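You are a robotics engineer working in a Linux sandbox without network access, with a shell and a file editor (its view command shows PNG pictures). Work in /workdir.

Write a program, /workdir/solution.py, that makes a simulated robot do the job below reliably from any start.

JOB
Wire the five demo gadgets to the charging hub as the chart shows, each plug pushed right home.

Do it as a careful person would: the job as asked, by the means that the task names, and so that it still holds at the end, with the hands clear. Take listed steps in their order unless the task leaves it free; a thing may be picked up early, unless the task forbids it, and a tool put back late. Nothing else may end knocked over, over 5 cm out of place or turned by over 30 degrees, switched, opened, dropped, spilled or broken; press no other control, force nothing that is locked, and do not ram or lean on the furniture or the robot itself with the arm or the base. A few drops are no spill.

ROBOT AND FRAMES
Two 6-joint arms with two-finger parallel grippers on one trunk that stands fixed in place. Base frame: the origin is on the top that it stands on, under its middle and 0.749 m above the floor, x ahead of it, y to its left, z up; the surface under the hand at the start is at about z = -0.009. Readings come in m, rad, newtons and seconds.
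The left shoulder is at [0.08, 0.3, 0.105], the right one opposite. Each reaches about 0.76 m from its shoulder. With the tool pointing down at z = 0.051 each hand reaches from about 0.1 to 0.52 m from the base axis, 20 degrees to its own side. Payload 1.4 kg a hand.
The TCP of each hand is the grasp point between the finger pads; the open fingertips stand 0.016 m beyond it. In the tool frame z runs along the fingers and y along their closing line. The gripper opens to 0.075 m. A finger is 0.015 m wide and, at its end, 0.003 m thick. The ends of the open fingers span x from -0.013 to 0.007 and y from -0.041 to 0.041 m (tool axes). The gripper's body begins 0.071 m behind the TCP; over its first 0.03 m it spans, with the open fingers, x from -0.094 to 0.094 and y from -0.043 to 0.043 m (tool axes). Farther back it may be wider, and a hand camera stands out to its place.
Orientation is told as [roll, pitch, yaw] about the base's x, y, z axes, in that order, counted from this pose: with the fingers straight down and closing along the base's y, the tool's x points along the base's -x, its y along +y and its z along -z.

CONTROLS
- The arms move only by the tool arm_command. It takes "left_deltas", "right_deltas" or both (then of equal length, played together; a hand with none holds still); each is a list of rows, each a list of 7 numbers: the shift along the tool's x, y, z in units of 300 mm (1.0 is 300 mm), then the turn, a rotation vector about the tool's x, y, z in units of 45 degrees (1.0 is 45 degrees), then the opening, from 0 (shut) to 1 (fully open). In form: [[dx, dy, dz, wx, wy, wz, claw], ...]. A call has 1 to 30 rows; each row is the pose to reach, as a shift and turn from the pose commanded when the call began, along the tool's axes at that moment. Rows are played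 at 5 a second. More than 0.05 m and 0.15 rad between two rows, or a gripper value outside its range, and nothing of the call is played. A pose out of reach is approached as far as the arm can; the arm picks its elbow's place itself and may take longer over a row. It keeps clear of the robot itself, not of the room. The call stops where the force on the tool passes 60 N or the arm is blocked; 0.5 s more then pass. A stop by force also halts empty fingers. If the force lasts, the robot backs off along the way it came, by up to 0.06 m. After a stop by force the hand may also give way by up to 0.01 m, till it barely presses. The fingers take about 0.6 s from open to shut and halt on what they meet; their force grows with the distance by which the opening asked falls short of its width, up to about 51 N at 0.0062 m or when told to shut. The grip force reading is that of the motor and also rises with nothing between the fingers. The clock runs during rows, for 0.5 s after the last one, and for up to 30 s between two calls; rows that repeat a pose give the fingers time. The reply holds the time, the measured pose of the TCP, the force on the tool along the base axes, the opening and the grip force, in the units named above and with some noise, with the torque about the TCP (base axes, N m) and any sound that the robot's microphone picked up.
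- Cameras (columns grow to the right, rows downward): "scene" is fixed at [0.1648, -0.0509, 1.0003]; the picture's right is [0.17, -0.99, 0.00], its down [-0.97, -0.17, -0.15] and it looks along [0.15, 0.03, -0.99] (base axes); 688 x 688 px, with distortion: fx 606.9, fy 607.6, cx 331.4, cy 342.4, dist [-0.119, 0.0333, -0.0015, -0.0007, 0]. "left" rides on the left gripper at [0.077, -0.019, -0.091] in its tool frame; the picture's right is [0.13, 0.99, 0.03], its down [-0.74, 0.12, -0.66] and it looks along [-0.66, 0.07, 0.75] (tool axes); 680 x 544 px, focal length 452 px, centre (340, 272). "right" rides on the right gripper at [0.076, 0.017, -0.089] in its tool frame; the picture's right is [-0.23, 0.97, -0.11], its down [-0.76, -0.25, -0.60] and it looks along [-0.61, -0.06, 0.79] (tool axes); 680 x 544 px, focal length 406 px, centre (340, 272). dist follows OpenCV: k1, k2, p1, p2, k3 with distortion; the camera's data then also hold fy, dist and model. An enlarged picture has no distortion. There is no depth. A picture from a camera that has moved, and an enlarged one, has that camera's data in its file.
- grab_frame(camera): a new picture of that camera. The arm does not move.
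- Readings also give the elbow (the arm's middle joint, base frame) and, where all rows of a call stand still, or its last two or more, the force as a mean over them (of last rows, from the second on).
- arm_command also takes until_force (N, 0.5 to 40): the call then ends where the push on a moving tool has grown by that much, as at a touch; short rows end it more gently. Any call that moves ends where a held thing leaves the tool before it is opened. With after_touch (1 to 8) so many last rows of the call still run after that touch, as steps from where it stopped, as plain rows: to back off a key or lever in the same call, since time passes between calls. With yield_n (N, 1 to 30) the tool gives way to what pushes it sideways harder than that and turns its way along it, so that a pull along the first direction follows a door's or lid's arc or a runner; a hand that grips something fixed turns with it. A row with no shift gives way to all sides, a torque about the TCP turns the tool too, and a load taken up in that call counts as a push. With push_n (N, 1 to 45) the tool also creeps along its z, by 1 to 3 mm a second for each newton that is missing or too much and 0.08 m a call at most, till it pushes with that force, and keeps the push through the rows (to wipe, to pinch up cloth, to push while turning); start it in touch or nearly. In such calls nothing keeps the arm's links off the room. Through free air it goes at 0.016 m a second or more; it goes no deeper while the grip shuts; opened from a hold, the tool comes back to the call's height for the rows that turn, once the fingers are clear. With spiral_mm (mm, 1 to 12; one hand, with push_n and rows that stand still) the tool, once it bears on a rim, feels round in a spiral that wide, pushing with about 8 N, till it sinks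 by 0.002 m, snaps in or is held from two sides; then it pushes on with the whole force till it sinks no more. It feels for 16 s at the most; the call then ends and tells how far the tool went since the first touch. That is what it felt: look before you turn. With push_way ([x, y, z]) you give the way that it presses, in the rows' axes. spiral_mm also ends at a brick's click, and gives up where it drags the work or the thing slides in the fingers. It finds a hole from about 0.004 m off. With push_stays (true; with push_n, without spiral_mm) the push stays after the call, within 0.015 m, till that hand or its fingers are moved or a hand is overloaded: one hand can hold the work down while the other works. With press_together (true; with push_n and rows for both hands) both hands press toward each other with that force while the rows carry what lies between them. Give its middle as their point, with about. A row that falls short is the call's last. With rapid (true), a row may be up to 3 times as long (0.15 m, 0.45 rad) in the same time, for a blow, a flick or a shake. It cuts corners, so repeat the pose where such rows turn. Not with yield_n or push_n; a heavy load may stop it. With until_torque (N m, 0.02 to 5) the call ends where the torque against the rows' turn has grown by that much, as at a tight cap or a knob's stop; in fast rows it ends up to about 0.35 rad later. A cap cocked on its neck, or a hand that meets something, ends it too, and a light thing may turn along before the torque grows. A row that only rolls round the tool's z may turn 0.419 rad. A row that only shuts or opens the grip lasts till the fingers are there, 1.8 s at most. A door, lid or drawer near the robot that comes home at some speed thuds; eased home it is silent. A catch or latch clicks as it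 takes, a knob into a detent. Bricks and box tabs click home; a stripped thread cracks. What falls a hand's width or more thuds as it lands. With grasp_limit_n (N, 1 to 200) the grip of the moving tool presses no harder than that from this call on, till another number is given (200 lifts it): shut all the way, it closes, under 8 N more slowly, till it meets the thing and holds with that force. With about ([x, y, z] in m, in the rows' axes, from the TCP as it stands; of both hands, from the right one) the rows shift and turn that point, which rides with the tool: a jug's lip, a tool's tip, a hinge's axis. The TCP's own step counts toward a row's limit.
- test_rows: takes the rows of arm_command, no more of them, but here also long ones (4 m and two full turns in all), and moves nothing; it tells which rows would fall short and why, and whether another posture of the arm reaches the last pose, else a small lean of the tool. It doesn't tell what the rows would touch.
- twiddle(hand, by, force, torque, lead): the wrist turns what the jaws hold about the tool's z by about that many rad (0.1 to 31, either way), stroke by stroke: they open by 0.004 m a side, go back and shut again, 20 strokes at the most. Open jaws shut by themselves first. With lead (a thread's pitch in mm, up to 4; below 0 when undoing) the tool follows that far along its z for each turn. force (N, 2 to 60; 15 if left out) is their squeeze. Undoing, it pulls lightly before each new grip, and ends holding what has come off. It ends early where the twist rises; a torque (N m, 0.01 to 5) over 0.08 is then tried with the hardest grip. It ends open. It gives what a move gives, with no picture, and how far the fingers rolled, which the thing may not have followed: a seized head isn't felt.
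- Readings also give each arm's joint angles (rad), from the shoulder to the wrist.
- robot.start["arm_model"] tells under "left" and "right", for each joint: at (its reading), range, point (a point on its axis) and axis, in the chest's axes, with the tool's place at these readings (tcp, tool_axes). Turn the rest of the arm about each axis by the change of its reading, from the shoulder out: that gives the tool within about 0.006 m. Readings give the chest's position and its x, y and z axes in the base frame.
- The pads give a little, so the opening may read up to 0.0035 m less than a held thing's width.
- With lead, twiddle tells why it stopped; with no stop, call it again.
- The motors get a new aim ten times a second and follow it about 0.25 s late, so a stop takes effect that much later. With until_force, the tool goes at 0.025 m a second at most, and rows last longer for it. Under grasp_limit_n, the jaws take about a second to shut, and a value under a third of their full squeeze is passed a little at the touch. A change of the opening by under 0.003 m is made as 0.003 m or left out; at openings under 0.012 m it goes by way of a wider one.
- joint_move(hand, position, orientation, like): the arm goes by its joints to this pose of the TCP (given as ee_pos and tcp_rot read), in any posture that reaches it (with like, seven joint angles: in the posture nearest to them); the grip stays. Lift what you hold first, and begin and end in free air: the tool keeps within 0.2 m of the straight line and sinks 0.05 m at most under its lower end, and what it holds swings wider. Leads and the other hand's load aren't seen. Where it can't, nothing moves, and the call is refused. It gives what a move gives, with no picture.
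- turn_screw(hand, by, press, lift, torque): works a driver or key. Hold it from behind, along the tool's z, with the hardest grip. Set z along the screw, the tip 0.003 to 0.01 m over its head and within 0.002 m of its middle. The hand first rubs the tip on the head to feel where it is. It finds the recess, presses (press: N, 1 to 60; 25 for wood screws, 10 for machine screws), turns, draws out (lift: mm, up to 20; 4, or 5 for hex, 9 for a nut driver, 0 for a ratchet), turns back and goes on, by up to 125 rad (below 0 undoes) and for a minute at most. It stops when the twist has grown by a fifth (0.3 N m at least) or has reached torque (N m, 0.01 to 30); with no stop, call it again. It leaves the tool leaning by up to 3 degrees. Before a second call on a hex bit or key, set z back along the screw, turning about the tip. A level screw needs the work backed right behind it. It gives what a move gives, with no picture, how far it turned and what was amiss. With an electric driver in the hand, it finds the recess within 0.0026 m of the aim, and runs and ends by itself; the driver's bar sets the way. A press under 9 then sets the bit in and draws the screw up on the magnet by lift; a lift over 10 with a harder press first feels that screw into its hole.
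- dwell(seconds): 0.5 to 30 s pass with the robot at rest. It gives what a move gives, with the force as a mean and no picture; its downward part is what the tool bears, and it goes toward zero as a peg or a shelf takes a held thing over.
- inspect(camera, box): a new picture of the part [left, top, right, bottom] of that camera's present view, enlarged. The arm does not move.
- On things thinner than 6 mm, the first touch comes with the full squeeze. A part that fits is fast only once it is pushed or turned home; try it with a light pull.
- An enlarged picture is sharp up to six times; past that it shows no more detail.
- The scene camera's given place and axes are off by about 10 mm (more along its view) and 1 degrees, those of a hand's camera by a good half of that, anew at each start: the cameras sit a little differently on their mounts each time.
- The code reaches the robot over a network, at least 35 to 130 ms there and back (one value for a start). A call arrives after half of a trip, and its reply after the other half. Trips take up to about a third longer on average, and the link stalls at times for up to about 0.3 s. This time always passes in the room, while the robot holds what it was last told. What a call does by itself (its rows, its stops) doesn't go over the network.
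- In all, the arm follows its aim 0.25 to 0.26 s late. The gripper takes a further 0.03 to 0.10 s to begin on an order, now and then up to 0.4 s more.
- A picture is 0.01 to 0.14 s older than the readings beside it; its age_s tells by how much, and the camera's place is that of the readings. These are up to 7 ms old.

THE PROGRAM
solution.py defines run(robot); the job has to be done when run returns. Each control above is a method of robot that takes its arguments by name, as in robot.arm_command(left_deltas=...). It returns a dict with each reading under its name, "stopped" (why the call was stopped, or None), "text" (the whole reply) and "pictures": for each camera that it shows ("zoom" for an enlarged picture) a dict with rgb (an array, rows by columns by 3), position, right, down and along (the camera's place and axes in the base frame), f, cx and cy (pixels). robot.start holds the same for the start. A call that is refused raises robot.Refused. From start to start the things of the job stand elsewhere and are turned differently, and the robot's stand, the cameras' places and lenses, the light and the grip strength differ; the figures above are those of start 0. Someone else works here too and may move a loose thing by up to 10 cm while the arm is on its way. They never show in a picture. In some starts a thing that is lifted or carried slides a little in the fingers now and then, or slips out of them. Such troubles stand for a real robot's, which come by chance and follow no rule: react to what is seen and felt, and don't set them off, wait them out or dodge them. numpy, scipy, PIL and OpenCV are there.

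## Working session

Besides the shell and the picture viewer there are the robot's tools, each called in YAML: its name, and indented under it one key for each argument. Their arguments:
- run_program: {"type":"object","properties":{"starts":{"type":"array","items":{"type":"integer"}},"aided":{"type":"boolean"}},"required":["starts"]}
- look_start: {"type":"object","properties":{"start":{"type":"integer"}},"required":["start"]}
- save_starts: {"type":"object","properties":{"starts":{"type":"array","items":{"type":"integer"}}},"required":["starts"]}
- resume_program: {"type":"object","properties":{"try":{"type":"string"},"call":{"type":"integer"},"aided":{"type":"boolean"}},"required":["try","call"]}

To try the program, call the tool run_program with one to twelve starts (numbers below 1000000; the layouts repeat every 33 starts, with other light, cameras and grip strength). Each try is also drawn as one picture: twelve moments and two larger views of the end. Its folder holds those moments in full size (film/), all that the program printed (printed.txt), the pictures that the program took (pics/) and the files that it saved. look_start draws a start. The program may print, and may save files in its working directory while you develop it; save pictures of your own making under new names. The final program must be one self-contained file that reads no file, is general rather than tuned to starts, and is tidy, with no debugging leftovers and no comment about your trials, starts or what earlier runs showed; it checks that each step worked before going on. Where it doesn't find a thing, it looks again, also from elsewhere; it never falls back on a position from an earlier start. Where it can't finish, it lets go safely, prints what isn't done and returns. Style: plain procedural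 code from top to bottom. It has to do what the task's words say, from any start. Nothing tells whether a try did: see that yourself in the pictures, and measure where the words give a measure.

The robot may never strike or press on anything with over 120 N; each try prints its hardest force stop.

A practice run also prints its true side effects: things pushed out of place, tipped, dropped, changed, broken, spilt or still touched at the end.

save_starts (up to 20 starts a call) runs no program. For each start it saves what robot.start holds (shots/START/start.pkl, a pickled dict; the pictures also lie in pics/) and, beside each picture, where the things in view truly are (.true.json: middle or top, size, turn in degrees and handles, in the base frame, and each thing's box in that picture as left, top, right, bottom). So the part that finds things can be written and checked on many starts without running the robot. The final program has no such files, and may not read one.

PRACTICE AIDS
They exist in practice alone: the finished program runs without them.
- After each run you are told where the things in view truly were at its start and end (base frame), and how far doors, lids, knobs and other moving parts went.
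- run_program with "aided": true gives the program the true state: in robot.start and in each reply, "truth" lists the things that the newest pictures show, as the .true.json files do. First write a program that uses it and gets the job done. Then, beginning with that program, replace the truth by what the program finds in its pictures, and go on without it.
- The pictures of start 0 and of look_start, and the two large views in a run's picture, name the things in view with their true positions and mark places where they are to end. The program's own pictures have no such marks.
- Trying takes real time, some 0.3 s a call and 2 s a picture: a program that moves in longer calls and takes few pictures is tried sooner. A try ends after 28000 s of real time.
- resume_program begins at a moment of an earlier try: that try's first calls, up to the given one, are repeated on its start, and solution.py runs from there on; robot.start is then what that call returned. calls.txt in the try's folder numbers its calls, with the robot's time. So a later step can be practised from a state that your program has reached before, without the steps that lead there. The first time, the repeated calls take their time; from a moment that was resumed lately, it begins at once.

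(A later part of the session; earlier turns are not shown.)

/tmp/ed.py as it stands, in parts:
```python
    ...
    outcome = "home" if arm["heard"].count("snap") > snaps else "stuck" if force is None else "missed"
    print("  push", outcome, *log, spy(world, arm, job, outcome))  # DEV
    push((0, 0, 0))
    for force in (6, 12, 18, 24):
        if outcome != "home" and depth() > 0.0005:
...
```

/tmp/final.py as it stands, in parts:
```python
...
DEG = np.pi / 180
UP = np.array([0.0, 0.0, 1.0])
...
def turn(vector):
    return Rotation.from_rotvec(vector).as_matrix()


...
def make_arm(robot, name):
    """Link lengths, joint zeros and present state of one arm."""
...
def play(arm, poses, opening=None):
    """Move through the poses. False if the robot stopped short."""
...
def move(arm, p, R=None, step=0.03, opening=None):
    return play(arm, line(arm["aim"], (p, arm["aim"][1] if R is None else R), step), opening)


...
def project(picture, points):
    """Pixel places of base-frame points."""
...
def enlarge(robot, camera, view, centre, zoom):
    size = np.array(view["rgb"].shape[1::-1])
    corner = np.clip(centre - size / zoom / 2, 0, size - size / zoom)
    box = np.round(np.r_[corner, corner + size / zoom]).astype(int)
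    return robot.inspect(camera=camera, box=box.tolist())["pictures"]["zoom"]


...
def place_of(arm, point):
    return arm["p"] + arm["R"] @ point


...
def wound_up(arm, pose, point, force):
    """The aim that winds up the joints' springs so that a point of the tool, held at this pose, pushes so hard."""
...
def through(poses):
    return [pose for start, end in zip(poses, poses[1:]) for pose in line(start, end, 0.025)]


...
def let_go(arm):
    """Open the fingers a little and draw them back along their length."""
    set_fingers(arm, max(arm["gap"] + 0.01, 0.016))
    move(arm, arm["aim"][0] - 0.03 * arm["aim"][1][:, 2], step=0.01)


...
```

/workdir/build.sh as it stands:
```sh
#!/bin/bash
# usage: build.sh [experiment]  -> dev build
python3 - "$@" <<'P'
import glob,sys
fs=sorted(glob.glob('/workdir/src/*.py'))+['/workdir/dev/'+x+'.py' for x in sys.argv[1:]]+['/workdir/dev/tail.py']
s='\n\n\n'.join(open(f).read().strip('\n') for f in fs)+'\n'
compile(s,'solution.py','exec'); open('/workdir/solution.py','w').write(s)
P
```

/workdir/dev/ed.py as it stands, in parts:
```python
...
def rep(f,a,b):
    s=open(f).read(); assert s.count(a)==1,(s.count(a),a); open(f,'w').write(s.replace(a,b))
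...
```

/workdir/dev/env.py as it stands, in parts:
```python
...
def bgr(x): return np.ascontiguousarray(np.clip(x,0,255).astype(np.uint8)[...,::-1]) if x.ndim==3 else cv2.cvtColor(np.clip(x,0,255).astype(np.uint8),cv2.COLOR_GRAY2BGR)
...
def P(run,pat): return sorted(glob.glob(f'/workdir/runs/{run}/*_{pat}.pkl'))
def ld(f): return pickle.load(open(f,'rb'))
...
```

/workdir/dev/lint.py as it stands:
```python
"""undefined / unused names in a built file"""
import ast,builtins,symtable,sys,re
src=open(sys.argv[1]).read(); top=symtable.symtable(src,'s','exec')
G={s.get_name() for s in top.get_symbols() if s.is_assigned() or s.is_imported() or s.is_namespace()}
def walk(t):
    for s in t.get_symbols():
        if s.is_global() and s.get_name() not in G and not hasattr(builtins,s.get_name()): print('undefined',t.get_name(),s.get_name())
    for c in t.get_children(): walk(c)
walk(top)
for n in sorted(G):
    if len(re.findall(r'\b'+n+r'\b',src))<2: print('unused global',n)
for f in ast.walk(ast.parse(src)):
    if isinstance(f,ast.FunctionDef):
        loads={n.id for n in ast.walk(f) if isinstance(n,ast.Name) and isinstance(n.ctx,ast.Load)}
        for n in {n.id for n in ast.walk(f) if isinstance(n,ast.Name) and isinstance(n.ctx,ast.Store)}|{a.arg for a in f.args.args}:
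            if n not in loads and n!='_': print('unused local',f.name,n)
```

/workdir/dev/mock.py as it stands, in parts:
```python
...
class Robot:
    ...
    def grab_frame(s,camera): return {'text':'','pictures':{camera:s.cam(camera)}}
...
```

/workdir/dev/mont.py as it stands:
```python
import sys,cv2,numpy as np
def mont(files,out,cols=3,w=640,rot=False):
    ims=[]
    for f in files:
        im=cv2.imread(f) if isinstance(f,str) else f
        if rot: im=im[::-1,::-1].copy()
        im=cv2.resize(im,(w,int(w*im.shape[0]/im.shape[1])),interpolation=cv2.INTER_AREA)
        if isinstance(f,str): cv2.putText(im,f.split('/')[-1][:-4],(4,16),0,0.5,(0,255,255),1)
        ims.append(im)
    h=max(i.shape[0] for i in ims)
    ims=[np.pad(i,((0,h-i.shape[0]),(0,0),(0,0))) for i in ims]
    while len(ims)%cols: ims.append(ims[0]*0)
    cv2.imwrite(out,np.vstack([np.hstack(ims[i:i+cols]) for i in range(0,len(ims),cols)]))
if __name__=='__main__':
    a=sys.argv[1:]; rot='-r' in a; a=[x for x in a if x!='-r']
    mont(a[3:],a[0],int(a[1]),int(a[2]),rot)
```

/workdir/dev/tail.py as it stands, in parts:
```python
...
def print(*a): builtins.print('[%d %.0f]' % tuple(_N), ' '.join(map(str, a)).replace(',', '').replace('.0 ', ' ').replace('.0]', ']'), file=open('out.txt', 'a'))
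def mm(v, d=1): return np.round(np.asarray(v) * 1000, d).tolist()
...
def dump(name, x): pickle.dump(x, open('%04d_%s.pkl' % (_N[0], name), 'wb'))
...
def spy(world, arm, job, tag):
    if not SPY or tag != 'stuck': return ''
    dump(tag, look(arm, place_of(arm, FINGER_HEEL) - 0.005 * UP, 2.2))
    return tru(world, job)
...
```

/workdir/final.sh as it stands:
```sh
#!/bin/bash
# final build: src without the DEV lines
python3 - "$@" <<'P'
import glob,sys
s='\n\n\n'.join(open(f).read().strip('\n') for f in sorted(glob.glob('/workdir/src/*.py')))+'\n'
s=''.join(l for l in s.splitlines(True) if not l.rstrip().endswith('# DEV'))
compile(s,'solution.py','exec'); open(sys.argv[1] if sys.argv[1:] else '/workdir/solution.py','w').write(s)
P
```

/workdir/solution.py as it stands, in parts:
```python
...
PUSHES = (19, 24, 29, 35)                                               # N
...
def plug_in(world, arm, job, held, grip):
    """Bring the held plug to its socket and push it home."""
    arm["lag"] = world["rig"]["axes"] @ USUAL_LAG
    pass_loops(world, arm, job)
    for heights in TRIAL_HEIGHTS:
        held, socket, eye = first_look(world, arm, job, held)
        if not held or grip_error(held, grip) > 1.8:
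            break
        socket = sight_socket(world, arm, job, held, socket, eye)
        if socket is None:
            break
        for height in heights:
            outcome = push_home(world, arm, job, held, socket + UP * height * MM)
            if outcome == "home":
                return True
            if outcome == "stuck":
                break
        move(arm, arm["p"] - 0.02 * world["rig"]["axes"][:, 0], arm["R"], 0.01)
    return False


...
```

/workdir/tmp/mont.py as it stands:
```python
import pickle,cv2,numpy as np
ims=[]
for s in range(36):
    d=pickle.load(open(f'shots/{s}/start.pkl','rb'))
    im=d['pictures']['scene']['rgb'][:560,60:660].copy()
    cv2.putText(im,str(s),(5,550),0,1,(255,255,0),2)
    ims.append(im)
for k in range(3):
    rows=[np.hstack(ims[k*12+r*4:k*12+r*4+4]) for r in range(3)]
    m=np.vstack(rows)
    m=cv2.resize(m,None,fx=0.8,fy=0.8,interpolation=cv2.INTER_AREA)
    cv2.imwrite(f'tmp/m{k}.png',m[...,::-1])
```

```bash
cd /workdir && cat dev/t21.py dev/seat.py dev/tail.py dev/ed.py; ls runs/060_start90; ls runs/050_start90; tail -5 runs/050_start90/calls.txt | cut -c1-300
```

```text
"""t21.py RUN.. : hub plugs' depth in each overhead look of a run without dumps"""
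exec(open('/workdir/dev/env.py').read())
def pics(run):
    out=[]
    for f in sorted(glob.glob(f'/workdir/runs/{run}/pics/*_zoom.json'),key=lambda f:int(f.split('/')[-1].split('_')[0])):
        d={k:(np.array(v) if isinstance(v,list) else v) for k,v in json.load(open(f)).items()}
        if d['position'][2]>0.7: d['rgb']=cv2.imread(f[:-5]+'.png')[...,::-1].copy(); d['n']=int(f.split('/')[-1].split('_')[0]); out.append(d)
    groups=[]
    for d in out:
        if groups and d['n']==groups[-1][-1]['n']+1: groups[-1].append(d)
        else: groups.append([d])
    return groups
if __name__=='__main__':
  ims=[]
  for run in sys.argv[1:]:
    G=pics(run); rig=find_hub(G[0]); hues=lead_hues(G[0],rig,[45,0,130,220,280]); print(run,np.round(hues))
    for g in G[2:]:
        u=np.arange(10,-45,-0.2); row=[]
        area=patch(rig['origin']+UP*0.027,rig['heading'],u,np.arange(110,-110,-0.2)); im=mosaic(g,area)
        if im.max()==0: continue
        M=colour_masks(im,hues)
        for k in range(5):
            c=int((110-(2-k)*rig['pitch']*1000)/0.2); w=M[k][:,c-55:c+55].sum(1)*0.2
            on=np.flatnonzero(w>10)
            row.append('%6.1f %6.1f'%(u[on[0]],u[on[-1]]) if len(on)>90 else ' '*13)
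        print(g[0]['n'],' |'.join(row))
    ims.append(bgr(im))
  cv2.imwrite('/tmp/v.png',np.vstack(ims))
"""seat.py RUN.. : the plugs at the end, enlarged"""
exec(open('/workdir/dev/env.py').read())
ims=[]
for run in sys.argv[1:]:
    w=ld(P(run,'table')[-1]); rig=w['rig']; row=[]
    for j in sorted(w['jobs'],key=lambda j:(j['kind']!='large',j['lead'])):
        area=patch(socket_place(w,j)+UP*0.003,rig['heading'],np.arange(9,-21,-0.2),np.arange(15,-15,-0.2))
        im=bgr(mosaic(w['tiles'],area)); im[:,0]=255; im[0]=255; row.append(im)
    im=np.hstack(row); cv2.putText(im,run[:4]+run[9:],(3,14),0,0.5,(0,255,255),1); ims.append(im)
cv2.imwrite('/tmp/v.png',np.vstack(ims))


import builtins, pickle, traceback
_N = [0, 0.0]
def print(*a): builtins.print('[%d %.0f]' % tuple(_N), ' '.join(map(str, a)).replace(',', '').replace('.0 ', ' ').replace('.0]', ']'), file=open('out.txt', 'a'))
def mm(v, d=1): return np.round(np.asarray(v) * 1000, d).tolist()
def dg(v, d=1): return np.round(np.degrees(v), d).tolist()
def dump(name, x): pickle.dump(x, open('%04d_%s.pkl' % (_N[0], name), 'wb'))
class _Spy:
    def __init__(s, r): s._r = r; s.start = r.start; s.truth = {}
    def __getstate__(s): return {}
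    def __getattr__(s, n):
        if n.startswith('_'): raise AttributeError(n)
        f = getattr(s._r, n)
        if n == 'Refused' or not callable(f): return f
        def g(**k):
            x = f(**k); _N[0] += 1; _N[1] = x.get('t', _N[1])
            for t in x.get('truth') or []: s.truth[t['name']] = t
            for l in x['text'].splitlines():
                if l.startswith('heard'): print(l)
            return x
        return g
_run = run
def run(robot):
    np.set_printoptions(precision=4, suppress=True, linewidth=200)
    try: _run(_Spy(robot))
    except SystemExit: print("LIMIT")
    except Exception: print(traceback.format_exc()); builtins.print(traceback.format_exc()[-200:])

COL=['yellow','red','green','blue','purple']
def tru(world, job):
    t = world['robot'].truth.get('%s %s plug' % (COL[job['lead']], job['kind']))
    return t and (mm(t['centre'], 0), round((t['yaw'] + 270) % 360 - 180), t['tilt'])
def spy(world, arm, job, tag):
    if not SPY or tag != 'stuck': return ''
    dump(tag, look(arm, place_of(arm, FINGER_HEEL) - 0.005 * UP, 2.2))
    return tru(world, job)
def report(world, job, step, pending):
    if _N[1] > LIMIT: raise SystemExit
    plug = job['plug']; print('ORDER', *['%s%s %.1f' % (COL[j['lead']][0], j['kind'][0], awkwardness(world, j)) for j in pending])
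    print('JOB', COL[job['lead']], job['kind'], 'turn', job['turns'], plug and (mm(plug['centre'][:2], 0), dg(plug['heading'], 0), mm(plug['width']), round(float(plug['score']), 2)), 'truth', tru(world, job),
          step and (step['action'], step['arm']['name'], round(float(step['cost']), 2), dg(turn_vector(step['grip'][1] @ FINGERS_DOWN), 0), step.get('lay') and (mm(step['lay'][0][:2], 0), dg(np.arctan2(-step['lay'][1][0, 1], step['lay'][1][1, 1]), 0))))
SPY=1; LIMIT=3000; GADGETS_FIRST=0
K,J,H,A,L=('/workdir/src/'+x+'.py' for x in ('k_act','j_plan','h_motion','a_head','l_run'))
def rep(f,a,b):
    s=open(f).read(); assert s.count(a)==1,(s.count(a),a); open(f,'w').write(s.replace(a,b))
def redef(f,name,new):
    s=open(f).read(); i=s.index('def '+name+'('); j=s.find('\n\n\n',i); j=len(s) if j<0 else j
    open(f,'w').write(s[:i]+new.strip('\n')+s[j:]+('\n' if j==len(s) else ''))
calls.txt
film
film.png
out.txt
pics
printed.txt
solution.py
calls.txt
film
film.png
pics
printed.txt
solution.py
834 1006.6 s arm_command
835 1006.8 s test_rows
836 1010.2 s arm_command
837 1010.2 s inspect
838 1010.3 s inspect
```

```bash
cd /workdir && cat src/c_cam.py | sed -n 1,95p; cat runs/060_start90/printed.txt; grep -n "def look_from_above" -A32 src/i_survey.py
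```

```text
# ---------------------------------------------------------------- pictures

def project(picture, points):
    """Pixel places of base-frame points."""
    v = np.asarray(points, float) - picture["position"]
    depth = np.maximum(v @ picture["along"], 1e-3)
    x, y = v @ picture["right"] / depth, v @ picture["down"] / depth
    if "dist" in picture:
        k1, k2, p1, p2, k3 = picture["dist"]
        r = x * x + y * y
        s = 1 + r * (k1 + r * (k2 + r * k3))
        x, y = x * s + 2 * p1 * x * y + p2 * (r + 2 * x * x), y * s + p1 * (r + 2 * y * y) + 2 * p2 * x * y
    return np.stack([picture["cx"] + picture["f"] * x, picture["cy"] + picture.get("fy", picture["f"]) * y], -1)


def rays(picture, pixels):
    """Directions through the pixels of a picture without distortion."""
    xy = (np.asarray(pixels, float) - [picture["cx"], picture["cy"]]) / picture["f"]
    return unit(picture["along"] + xy[..., :1] * picture["right"] + xy[..., 1:] * picture["down"])


def sample(image, pixels):
    pixels = pixels.astype(np.float32)
    return cv2.remap(image, pixels[..., 0], pixels[..., 1], cv2.INTER_LINEAR)


def grid(origin, row_axis, rows, column_axis, columns):
    """Points of a plane, laid out as the pixels of a picture."""
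    return origin + rows[:, None, None] * row_axis + columns[None, :, None] * column_axis


def camera_axes(picture):
    return np.column_stack([picture["right"], picture["down"], picture["along"]])


def moved(picture, pose):
    """The picture with its camera carried along by a pose."""
    position, axes = chain(pose, (picture["position"], camera_axes(picture)))
    return dict(picture, position=position, right=axes[:, 0], down=axes[:, 1], along=axes[:, 2])


def enlarge(robot, camera, view, centre, zoom):
    size = np.array(view["rgb"].shape[1::-1])
    corner = np.clip(centre - size / zoom / 2, 0, size - size / zoom)
    box = np.round(np.r_[corner, corner + size / zoom]).astype(int)
    return robot.inspect(camera=camera, box=box.tolist())["pictures"]["zoom"]


def look(arm, target=None, zoom=1):
    """A picture from the hand, with the hand's pose (p, R) and its camera's place both corrected."""
    robot, name, mount = arm["robot"], arm["name"], arm["camera"]
    correction = arm["lean"] @ arm["camera shift"], arm["lean"]
    if target is None:
        picture = robot.grab_frame(camera=name)["pictures"][name]
    else:
        view = moved(mount, chain((arm["p"], arm["R"]), correction))
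        picture = enlarge(robot, name, view, project(view, target), zoom)
    tool = chain((picture["position"], camera_axes(picture)), inverse((mount["position"], camera_axes(mount))))
    p, R = offset_pose(arm, tool, arm["errors"])
    picture = moved(moved(picture, inverse(tool)), chain((p, R), correction))
    return dict(picture, p=p, R=R @ arm["lean"], gap=arm["gap"])


def take_tiles(world, points, pixel_size):
    """Enlarged pictures from above that together cover the points at about that size of pixel."""
    view = moved(world["view"], world["view's error"])
    size = np.array(view["rgb"].shape[1::-1])
    points = points.reshape(-1, 3)
    zoom = np.clip(np.median((points - view["position"]) @ view["along"]) / view["f"] / pixel_size, 1.05, 6)
    left = project(view, points)
    left = left[((left > 0) & (left < size)).all(1)]
    span, tiles = 0.94 * size / zoom, []
    while len(left):
        top = left[:, 1].min()
        centre = np.array([left[left[:, 1] < top + span[1], 0].min(), top]) + span / 2
        tiles.append(moved(enlarge(world["robot"], "scene", view, centre, zoom), world["view's error"]))
        left = left[(np.abs(left - centre) > span / 2 + 0.01).any(1)]
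    return tiles


def mosaic(tiles, points):
    """Colours at a grid of points, from tiles brought to one exposure; 0 where none shows them."""
    image = np.zeros(points.shape, np.float32)
    covered = np.zeros(points.shape[:2], bool)
    for tile in tiles:
        pixels = project(tile, points)
        inside = ((pixels > 1) & (pixels < np.array(tile["rgb"].shape[1::-1]) - 2)).all(-1)
        part = sample(tile["rgb"].astype(np.float32), pixels)
        if (inside & covered).sum() > 200:
            part *= image[inside & covered].mean(0) / part[inside & covered].mean(0)
        image[inside & ~covered] = part[inside & ~covered]
        covered |= inside
    return image


((24, 0, 0, 0), (24, 0, 0, 0)) [100.5, 12.0, 69.9] [4.6, 1.8, 1.5] [-24.2   4.5  -0.5] [0.35, -0.094, 0.009] -100.0 91 heard: snap
((35, 0, 0, 0), (35, 0, 0, 0)) [-0.7, 1.0, 1.5] [-0.9, 1.2, 0.8] [-0.2 -0.9 -1.2] [0.35, -0.094, 0.01] -101.0 88 heard: snap
((24, 0, 0, 5), (24, 0, 0, 5)) [101.0, 8.9, 72.1] [4.3, 2.4, 1.7] [-22.4   5.    1.6] [0.35, -0.095, 0.009] -98.0 91 heard: snap
((24, 0, 0, -5), (24, 0, 0, -5)) [100.5, 15.1, 67.8] [4.8, 1.6, 1.8] [-22.8   0.1  -1. ] [0.35, -0.094, 0.009] -103.0 91 heard: snap
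((24, 0, 0, 10), (24, 0, 0, 10)) [102.1, 5.8, 74.4] [5.0, 3.6, 2.0] [-22.3   6.3   0.3] [0.35, -0.095, 0.009] -96.0 91 heard: snap
((24, 0, 0, -10), (24, 0, 0, -10)) [101.1, 18.1, 65.8] [5.1, 0.9, 2.4] [-25.5  -0.9  -0.1] [0.35, -0.093, 0.009] -106.0 90 heard: snap
((24, 8, 0, 0), (24, 8, 0, 0)) [107.2, 62.1, 102.2] [4.4, 3.8, 2.2] [-22.9  -2.1   1.7] [0.35, -0.095, 0.009] -99.0 90 heard: snap
((24, -8, 0, 0), (24, -8, 0, 0)) [88.2, -39.5, 48.0] [7.3, 0.2, 2.3] [-22.   10.5   2.4] [0.35, -0.095, 0.009] -99.0 91 heard: snap
((24, 0, 6, 0), (24, 0, 6, 0)) [87.9, 8.3, 65.9] [5.3, 2.0, 1.6] [-19.7   3.9   2.2] [0.35, -0.094, 0.008] -100.0 94 heard: snap
((24, 0, -6, 0), (24, 0, -6, 0)) [112.9, 15.4, 71.7] [5.7, 2.1, 2.3] [-27.3   3.4  -1.3] [0.35, -0.095, 0.01] -99.0 88 heard: snap
((10, 0, 0, 0), (2, 0, 0, 0)) [-0.0, 0.0, 0.0] [1.7, 0.2, 0.4] [-2.4 -1.1  0.1] [0.35, -0.094, 0.009] -100.0 91 heard: snap
```

```bash
cd /workdir && cat > dev/e51.py <<'E'
FINISH = 0
def run(robot):
    view = robot.grab_frame(camera="scene")["pictures"]["scene"]
    robot.start = dict(robot.start, pictures=robot.grab_frame(camera="right")["pictures"])
    arm = make_arm(robot, "right"); arm["opening"] = 0
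    axes = turn(UP * -11.5 * DEG); inward, left, _ = axes.T
    rest = arm["p"].copy(), arm["R"].copy(); tip = rest[1].T @ (0.025 * inward - 0.008 * UP); t0 = place_of(arm, tip)
    def push(*efforts):
        aims = []
        for ahead, aside, nod, yaw in efforts:
            R = turn(-left * nod * DEG + UP * yaw * DEG) @ rest[1]
            aims.append(wound_up(arm, (t0 - R @ tip, R), tip, (ahead - 2) * inward + aside * left))
        play(arm, through([arm["aim"]] + aims))
        builtins.print(efforts[-2:], mm((arm["aim"][0] - rest[0]) @ axes), mm((place_of(arm, tip) - t0) @ axes), arm["force"], arm["heard"])
    if FINISH:
        push((10, 0, 0, 0), (FINISH, 0, 0, 0), (FINISH, 0, 0, 0))
        push((6, 0, 0, 0), (2, 0, 0, 0))
    push((0, 0, 0, 0))
    let_go(arm)
    move(arm, arm["p"] + [-0.03, -0.0, 0.08]); move(arm, arm["p"] + [-0.03, -0.22, 0.0])
    dump("seat", enlarge(robot, "scene", view, project(view, np.array([0.365, -0.06, 0.01])), 6))
E
./build.sh e51
```

```text
(no output)
```

resume_program:
  try: "050_start90"
  call: 662

```text
start 90: the program ran to its end; ended at 779 s after 8 calls; force stops 0; side effects: none; picture: runs/061_start90/film.png
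truly, at the start (base frame, m): yellow lead middle [0.219, 0.049, -0.007]; yellow large plug middle [0.268, 0.207, -0.005], turned -20.0 degrees; yellow round plug middle [0.206, -0.111, -0.004], turned 168.0 degrees; red lead middle [0.12, 0.013, -0.007]; red large plug middle [0.193, 0.147, -0.005], turned -45.0 degrees; red small plug middle [0.172, -0.121, -0.005], turned -133.0 degrees; green lead middle [0.345, -0.004, -0.006]; green large plug middle [0.427, 0.145, -0.005], turned -28.0 degrees; green round plug middle [0.268, -0.157, -0.003], turned 153.0 degrees; blue lead middle [0.292, -0.105, -0.006]; blue large plug middle [0.366, 0.048, -0.002], turned -24.0 degrees; blue small plug middle [0.213, -0.256, -0.005], turned 153.0 degrees; purple lead middle [0.361, 0.054, -0.006]; purple large plug middle [0.374, 0.224, -0.005], turned -5.0 degrees; purple small plug middle [0.345, -0.116, -0.005], turned 172.0 degrees; camera module middle [0.309, -0.436, 0.005], turned -102.0 degrees
truly, at the end (base frame, m): yellow lead middle [0.22, 0.049, -0.007]; yellow large plug middle [0.267, 0.207, -0.005], turned -19.0 degrees; yellow round plug middle [0.206, -0.111, -0.004], turned 167.0 degrees; red lead middle [0.12, 0.013, -0.007]; red large plug middle [0.193, 0.147, -0.005], turned -45.0 degrees; red small plug middle [0.172, -0.121, -0.005], turned -133.0 degrees; green lead middle [0.354, -0.044, 0.011]; green large plug middle [0.367, -0.014, 0.009], turned -102.0 degrees; green round plug middle [0.405, -0.128, 0.057], turned -101.0 degrees; blue lead middle [0.335, -0.036, 0.022]; blue large plug middle [0.359, -0.053, 0.009], turned -103.0 degrees; blue small plug middle [0.424, -0.026, 0.057], turned 79.0 degrees; purple lead middle [0.283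, -0.162, 0.015]; purple large plug middle [0.349, -0.094, 0.009], turned -101.0 degrees; purple small plug middle [0.382, -0.23, 0.056], turned -101.0 degrees; camera module middle [0.309, -0.436, 0.005], turned -102.0 degrees
((0, 0, 0, 0),) [-10.0, -2.8, -4.4] [-0.3, -0.2, 0.1] [-0.8  0.4  1.4] heard: snap
```

```bash
cd /workdir && sed -i 's/^FINISH = 0/FINISH = 24/' dev/e51.py && ./build.sh e51
```

```text
(no output)
```

resume_program:
  try: "050_start90"
  call: 662

```text
start 90: the program ran to its end; ended at 783 s after 10 calls; force stops 0; side effects: none; picture: runs/062_start90/film.png
truly, at the start (base frame, m): yellow lead middle [0.219, 0.049, -0.007]; yellow large plug middle [0.268, 0.207, -0.005], turned -20.0 degrees; yellow round plug middle [0.206, -0.111, -0.004], turned 168.0 degrees; red lead middle [0.12, 0.013, -0.007]; red large plug middle [0.193, 0.147, -0.005], turned -45.0 degrees; red small plug middle [0.172, -0.121, -0.005], turned -133.0 degrees; green lead middle [0.345, -0.004, -0.006]; green large plug middle [0.427, 0.145, -0.005], turned -28.0 degrees; green round plug middle [0.268, -0.157, -0.003], turned 153.0 degrees; blue lead middle [0.292, -0.105, -0.006]; blue large plug middle [0.366, 0.048, -0.002], turned -24.0 degrees; blue small plug middle [0.213, -0.256, -0.005], turned 153.0 degrees; purple lead middle [0.361, 0.054, -0.006]; purple large plug middle [0.374, 0.224, -0.005], turned -5.0 degrees; purple small plug middle [0.345, -0.116, -0.005], turned 172.0 degrees; camera module middle [0.309, -0.436, 0.005], turned -102.0 degrees
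truly, at the end (base frame, m): yellow lead middle [0.22, 0.049, -0.007]; yellow large plug middle [0.267, 0.207, -0.005], turned -19.0 degrees; yellow round plug middle [0.206, -0.111, -0.004], turned 167.0 degrees; red lead middle [0.12, 0.013, -0.007]; red large plug middle [0.193, 0.147, -0.005], turned -45.0 degrees; red small plug middle [0.172, -0.121, -0.005], turned -133.0 degrees; green lead middle [0.354, -0.043, 0.011]; green large plug middle [0.367, -0.014, 0.009], turned -102.0 degrees; green round plug middle [0.405, -0.128, 0.057], turned -101.0 degrees; blue lead middle [0.335, -0.036, 0.022]; blue large plug middle [0.359, -0.053, 0.009], turned -103.0 degrees; blue small plug middle [0.424, -0.026, 0.057], turned 79.0 degrees; purple lead middle [0.284, -0.162, 0.015]; purple large plug middle [0.35, -0.094, 0.009], turned -100.0 degrees; purple small plug middle [0.382, -0.23, 0.056], turned -101.0 degrees; camera module middle [0.309, -0.436, 0.005], turned -102.0 degrees
((24, 0, 0, 0), (24, 0, 0, 0)) [100.5, 12.0, 69.9] [4.6, 1.8, 1.4] [-24.5   5.1  -0.4] heard: snap
((6, 0, 0, 0), (2, 0, 0, 0)) [-0.0, 0.0, 0.0] [0.7, 0.3, 0.4] [-3.6 -0.4  0.1] heard: snap
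((0, 0, 0, 0),) [-10.0, -2.8, -4.4] [0.4, -0.0, 0.3] [-1.  -0.3  1. ] heard: snap
```

```bash
cd /workdir && cat > /tmp/cmp.py <<'E'
exec(open('/workdir/dev/env.py').read())
ims=[]
for run in sys.argv[1:]:
    pic=ld(P(run,'seat')[-1]); ims.append(bgr(pic['rgb']))
cv2.imwrite('/tmp/v.png',np.hstack(ims))
E
python3 /tmp/cmp.py 061_start90 062_start90
```

```text
(no output)
```

View /tmp/v.png

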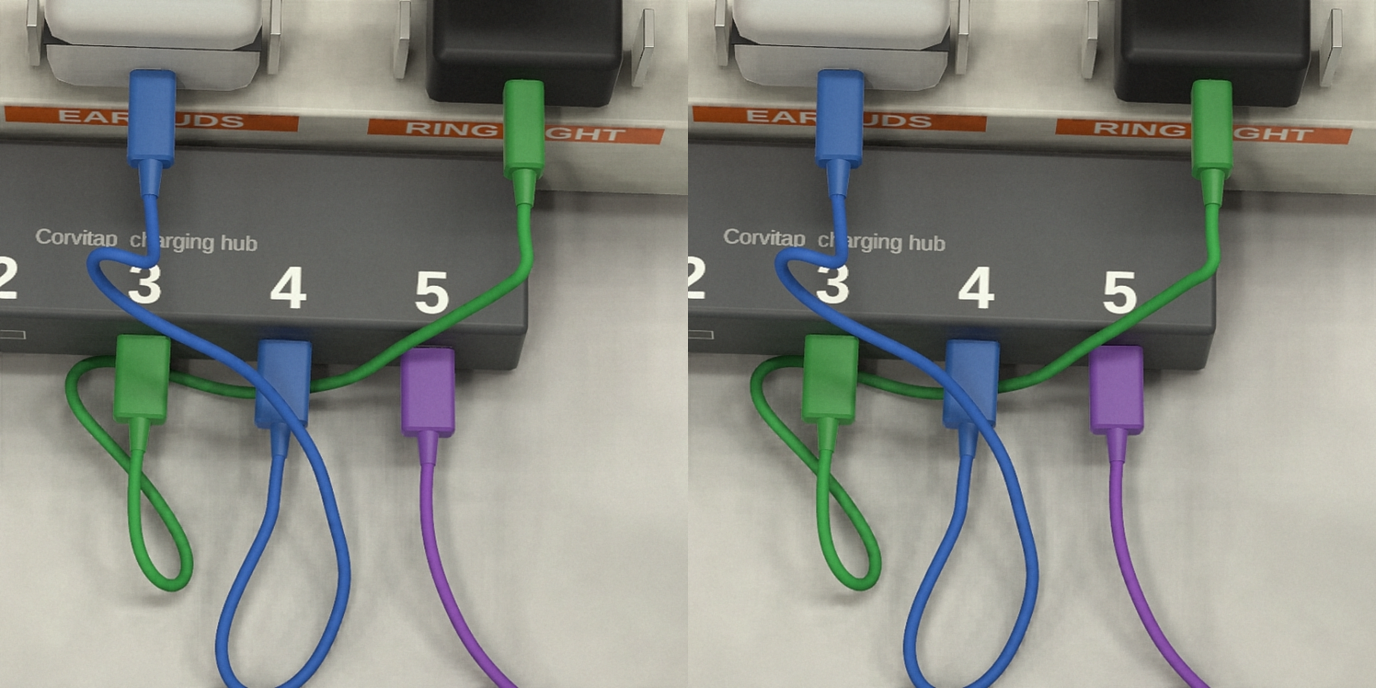

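```bash
cd /workdir && python3 - <<'E'
import glob,re,collections
C=collections.Counter()
for f in sorted(glob.glob('runs/04[4-9]_*/out.txt')):
    kind=None
    for l in open(f):
        m=re.search(r'JOB (\w+) (\w+)',l)
        if m: kind=m.group(2)
        if ' push ' in l:
            out=l.split('push ')[1].split()[0]
            fs=[float(x) for x in re.findall(r'\((-?[\d.]+) ',l)]
            C[kind,out,max(fs)]+=1
for k in sorted(C): print(k,C[k])
E
grep -h "push home" runs/049_start5*/out.txt | head -24 | cut -c1-220
```

```text
('large', 'SHORT', 24.0) 1
('large', 'home', 2.0) 36
('large', 'home', 19.0) 53
('large', 'home', 24.0) 32
('large', 'home', 29.0) 3
('large', 'missed', 2.0) 14
('large', 'stuck', 35.0) 6
('round', 'home', 2.0) 11
('round', 'home', 19.0) 11
('round', 'home', 24.0) 22
('round', 'home', 29.0) 4
('round', 'missed', 2.0) 1
('small', 'SHORT', 19.0) 2
('small', 'SHORT', 24.0) 1
('small', 'home', 2.0) 15
('small', 'home', 19.0) 47
('small', 'home', 24.0) 14
('small', 'home', 29.0) 1
('small', 'home', 35.0) 1
('small', 'missed', 2.0) 14
('small', 'stuck', 19.0) 1
('small', 'stuck', 24.0) 1
('small', 'stuck', 35.0) 2
[201 236]   push home (2 5.8 0.2 1.4) (2 3.5 0.1 -0.1) (19 10.6 0.3 1.9) (2 8.9 -0.1 -0.0) 
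[241 288]   push home (2 3.6 -0.7 1.6) (2 1.4 0.5 -0.3) (19 8.6 -1.7 2.6) (2 6.4 -0.1 -0.2) 
[286 345]   push home (2 5.9 -1.7 1.6) (2 3.6 -0.1 0.5) (19 8.8 -2.5 2.3) (2 4.9 -0.2 0.4) (24 12.8 -2.6 2.0) (2 8.9 -0.4 0.2) 
[371 444]   push home (2 6.7 1.1 1.0) (2 4 0.1 -0.2) (19 9.1 1.9 0.9) (2 5.2 0 -0.1) (24 13.4 1.6 1.0) (2 9.5 -0.3 -0.5) 
[437 521]   push home (2 5.6 -0.4 2.2) (2 3.2 -0.1 0.2) (19 10.7 -0.3 2.7) (2 8.4 -0.2 0.5) 
[480 578]   push home (2 6 0.1 2.3) (2 3.8 0 0.4) (19 8.4 0 2.8) (2 5.5 -0.1 0.2) (24 12.9 0.3 2.8) (2 9.7 -0.1 0.2) 
[523 634]   push home (2 7.1 -1.7 1.3) (2 4.3 -0 -0.1) (19 12.8 -2.4 1.7) (2 9.1 -0.3 -0.1) 
[627 750]   push home (2 4.6 -0.1 1.8) (2 2.4 -0.6 0.5) (19 9.7 0.6 2.4) (2 6.4 -0.6 0.2) 
[704 842]   push home (2 6.2 -0.4 1.6) (2 3.8 -0.2 0.1) (19 7.8 -0.2 2.0) (2 4.2 -0.1 -0.2) (24 12.3 -0.1 2.1) (2 8.7 -0.1 0.1) 
[741 891]   push home (2 3.3 0.6 2.2) (2 0.9 1.5 -0.1) (19 6.1 0.7 3.2) (2 3.2 0.5 0.0) (24 9.7 0.7 3.0) (2 6.6 -0.7 -0.1) 
[177 219]   push home (2 11.4 -0.6 1.2) (2 8.8 0.3 -0.2) 
[213 270]   push home (2 11.5 -1.1 0.3) (2 8.4 0.1 -0.7) 
[318 396]   push home (2 12.4 2.3 2.6) (2 10 0.5 -0.4) 
[389 483]   push home (2 13.7 5 1.7) (2 10.5 -0.2 0.3) 
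[426 534]   push home (2 11 -0.9 1.7) (2 8.7 -0.4 0.1) 
[464 585]   push home (2 9.7 4.1 1.7) (2 7.2 0.2 -0.5) 
[529 665]   push home (2 8.2 0.5 2.3) (2 6.3 0.9 0.0) 
[591 745]   push home (2 10.8 -0.1 2.7) (2 8.7 0.2 1.0) 
[631 801]   push home (2 11 -1 1.2) (2 8.2 0.3 -0.4) 
[669 854]   push home (2 9.5 0.5 1.5) (2 7 0.1 -0.7) 
[261 308]   push home (2 7.6 -2.8 3.7) (2 5.1 -0.2 1.5) (19 13.2 -3.8 4.1) (2 9.2 -0.3 0.8) 
[297 354]   push home (2 10.8 0.1 1.1) (2 8.7 0.1 0.1) 
[334 406]   push home (2 9.3 0 3.8) (2 7.3 -0.6 1.9) (19 13.6 0.4 3.3) (2 10.4 -0.4 0.9) 
[428 513]   push home (2 11.6 -2.8 2.9) (2 8.8 -0.2 0.4) 
```

```bash
cd /workdir && python3 - <<'E'
exec(open('dev/ed.py').read())
rep(K,'''    print("  push", outcome, *log, spy(world, arm, job, outcome))  # DEV
    push((0, 0, 0))
''','''    if outcome == "home":
        # A plug snaps fast just short of its seat; one firmer push takes it the rest of the way.
        push(*[(min(force or PUSHES[2], PUSHES[2]), 0, 0)] * 4, (6, 0, 0), (2, 0, 0))
    print("  push", outcome, *log, spy(world, arm, job, outcome))  # DEV
    push((0, 0, 0))
''')
E
./final.sh && python3 dev/lint.py solution.py; cat dev/env.py; for s in 90 91 93 104; do python3 dev/t21.py 050_start$s | tail -n 2; done
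```

```text
import glob,pickle,sys,json,time
for f in sorted(glob.glob('/workdir/src/*.py')): exec(compile(open(f).read(),f,'exec'))
sys.path.insert(0,'/workdir/dev')
from mont import mont
np.set_printoptions(precision=4,suppress=True,linewidth=200)
def mm(v, d=1): return np.round(np.asarray(v,float) * 1000, d).tolist()
def dg(v, d=1): return np.round(np.degrees(v), d).tolist()
def dump(*a): pass
S17=[0,2,5,7,11,14,18,21,25,27,29,31]
def D17(s): return pickle.load(open(f'/workdir/runs/017_start{s}/D.pkl','rb'))
def bgr(x): return np.ascontiguousarray(np.clip(x,0,255).astype(np.uint8)[...,::-1]) if x.ndim==3 else cv2.cvtColor(np.clip(x,0,255).astype(np.uint8),cv2.COLOR_GRAY2BGR)
def loadpic(run,n):
    f=glob.glob(f'/workdir/runs/{run}/pics/{n:03d}_*.png')[0]
    d={k:(np.array(v) if isinstance(v,list) else v) for k,v in json.load(open(f[:-4]+'.json')).items()}
    d['rgb']=cv2.imread(f)[...,::-1].copy(); return d
def gridlines(im,rows,cols,st=20):
    im=bgr(im); tol=abs(rows[1]-rows[0])*600
    for v in range(-600,600,st):
        i=np.argmin(abs(rows*1000-v))
        if abs(rows[i]*1000-v)<tol: im[i,::4]=(0,255,255); cv2.putText(im,str(v),(0,int(i)-2),0,0.4,(0,0,255),1)
        j=np.argmin(abs(cols*1000-v))
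        if abs(cols[j]*1000-v)<tol: im[::4,j]=(0,255,255); cv2.putText(im,str(v),(int(j)+1,10),0,0.35,(0,0,255),1)
    return im
def sub(f,a,b):
    f='/workdir/src/'+f if '/' not in f else f
    s=open(f).read(); assert s.count(a)==1,(f,a,s.count(a)); open(f,'w').write(s.replace(a,b,1))
def arms0(s=0):
    class Rb: start=pickle.load(open(f'/workdir/shots/{s}/start.pkl','rb'))
    return [make_arm(Rb,n) for n in('left','right')]
def P(run,pat): return sorted(glob.glob(f'/workdir/runs/{run}/*_{pat}.pkl'))
def ld(f): return pickle.load(open(f,'rb'))
def drawfit(pic,label=''):
    im=bgr(pic['rgb'])
    if isinstance(pic.get('dbg'),tuple) and len(pic['dbg'])==4:
        px,tg,cl,g=pic['dbg']
        for a,c,e in zip(px,cl,g): cv2.circle(im,tuple(np.round(a).astype(int).tolist()),3,(0,255,0) if c and abs(e)<0.25 else (0,255,255) if c else (0,0,255),-1)
    elif isinstance(pic.get('dbg'),tuple):
        for a in project(pic,pic['dbg'][0]): cv2.circle(im,tuple(np.round(a).astype(int).tolist()),2,(0,0,255),-1)
    im=im[::-1,::-1].copy(); cv2.putText(im,label,(8,40),0,1.3,(0,255,255),3); return im
def between(f,a,b,new):
    f='/workdir/src/'+f; s=open(f).read(); i=s.index(a); j=s.index(b,i) if b else len(s); open(f,'w').write(s[:i]+new+s[j:])
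851    5.0  -24.6 |   3.0  -24.8 |   0.2  -34.4 |   0.8  -31.4 |  -3.0  -28.4
893    5.2  -24.6 |   3.0  -24.8 |   0.2  -34.4 |   0.8  -31.2 |  -2.8  -28.2
842    4.2  -44.8 |   2.8  -25.0 |  -0.8  -27.4 |   1.2  -27.0 |             
888    4.2  -44.8 |   2.8  -25.0 |  -1.2  -27.4 |   1.0  -28.4 |  -0.2  -27.2
1273    5.0  -24.4 |   2.4  -18.4 |  -0.4  -25.6 |   1.0  -36.2 |  -1.2  -28.2
1311    5.0  -24.4 |   2.2  -18.0 |  -0.4  -25.6 |   1.0  -36.2 |  -1.2  -28.2
1135    3.4  -26.4 |   2.6  -26.0 |   1.0  -27.2 |   0.6  -28.0 |             
1200    3.4  -26.6 |   2.2  -26.0 |   0.8  -44.8 |   0.6  -18.4 |  -0.2  -28.2
```

```bash
cd /workdir && mkdir -p dev/snap/063 && cp src/*.py dev/snap/063/ && cp solution.py dev/snap/063/solution_final.txt && timeout 500 python3 dev/mock.py 2>&1 | tail -5
```

```text
(no output)
```

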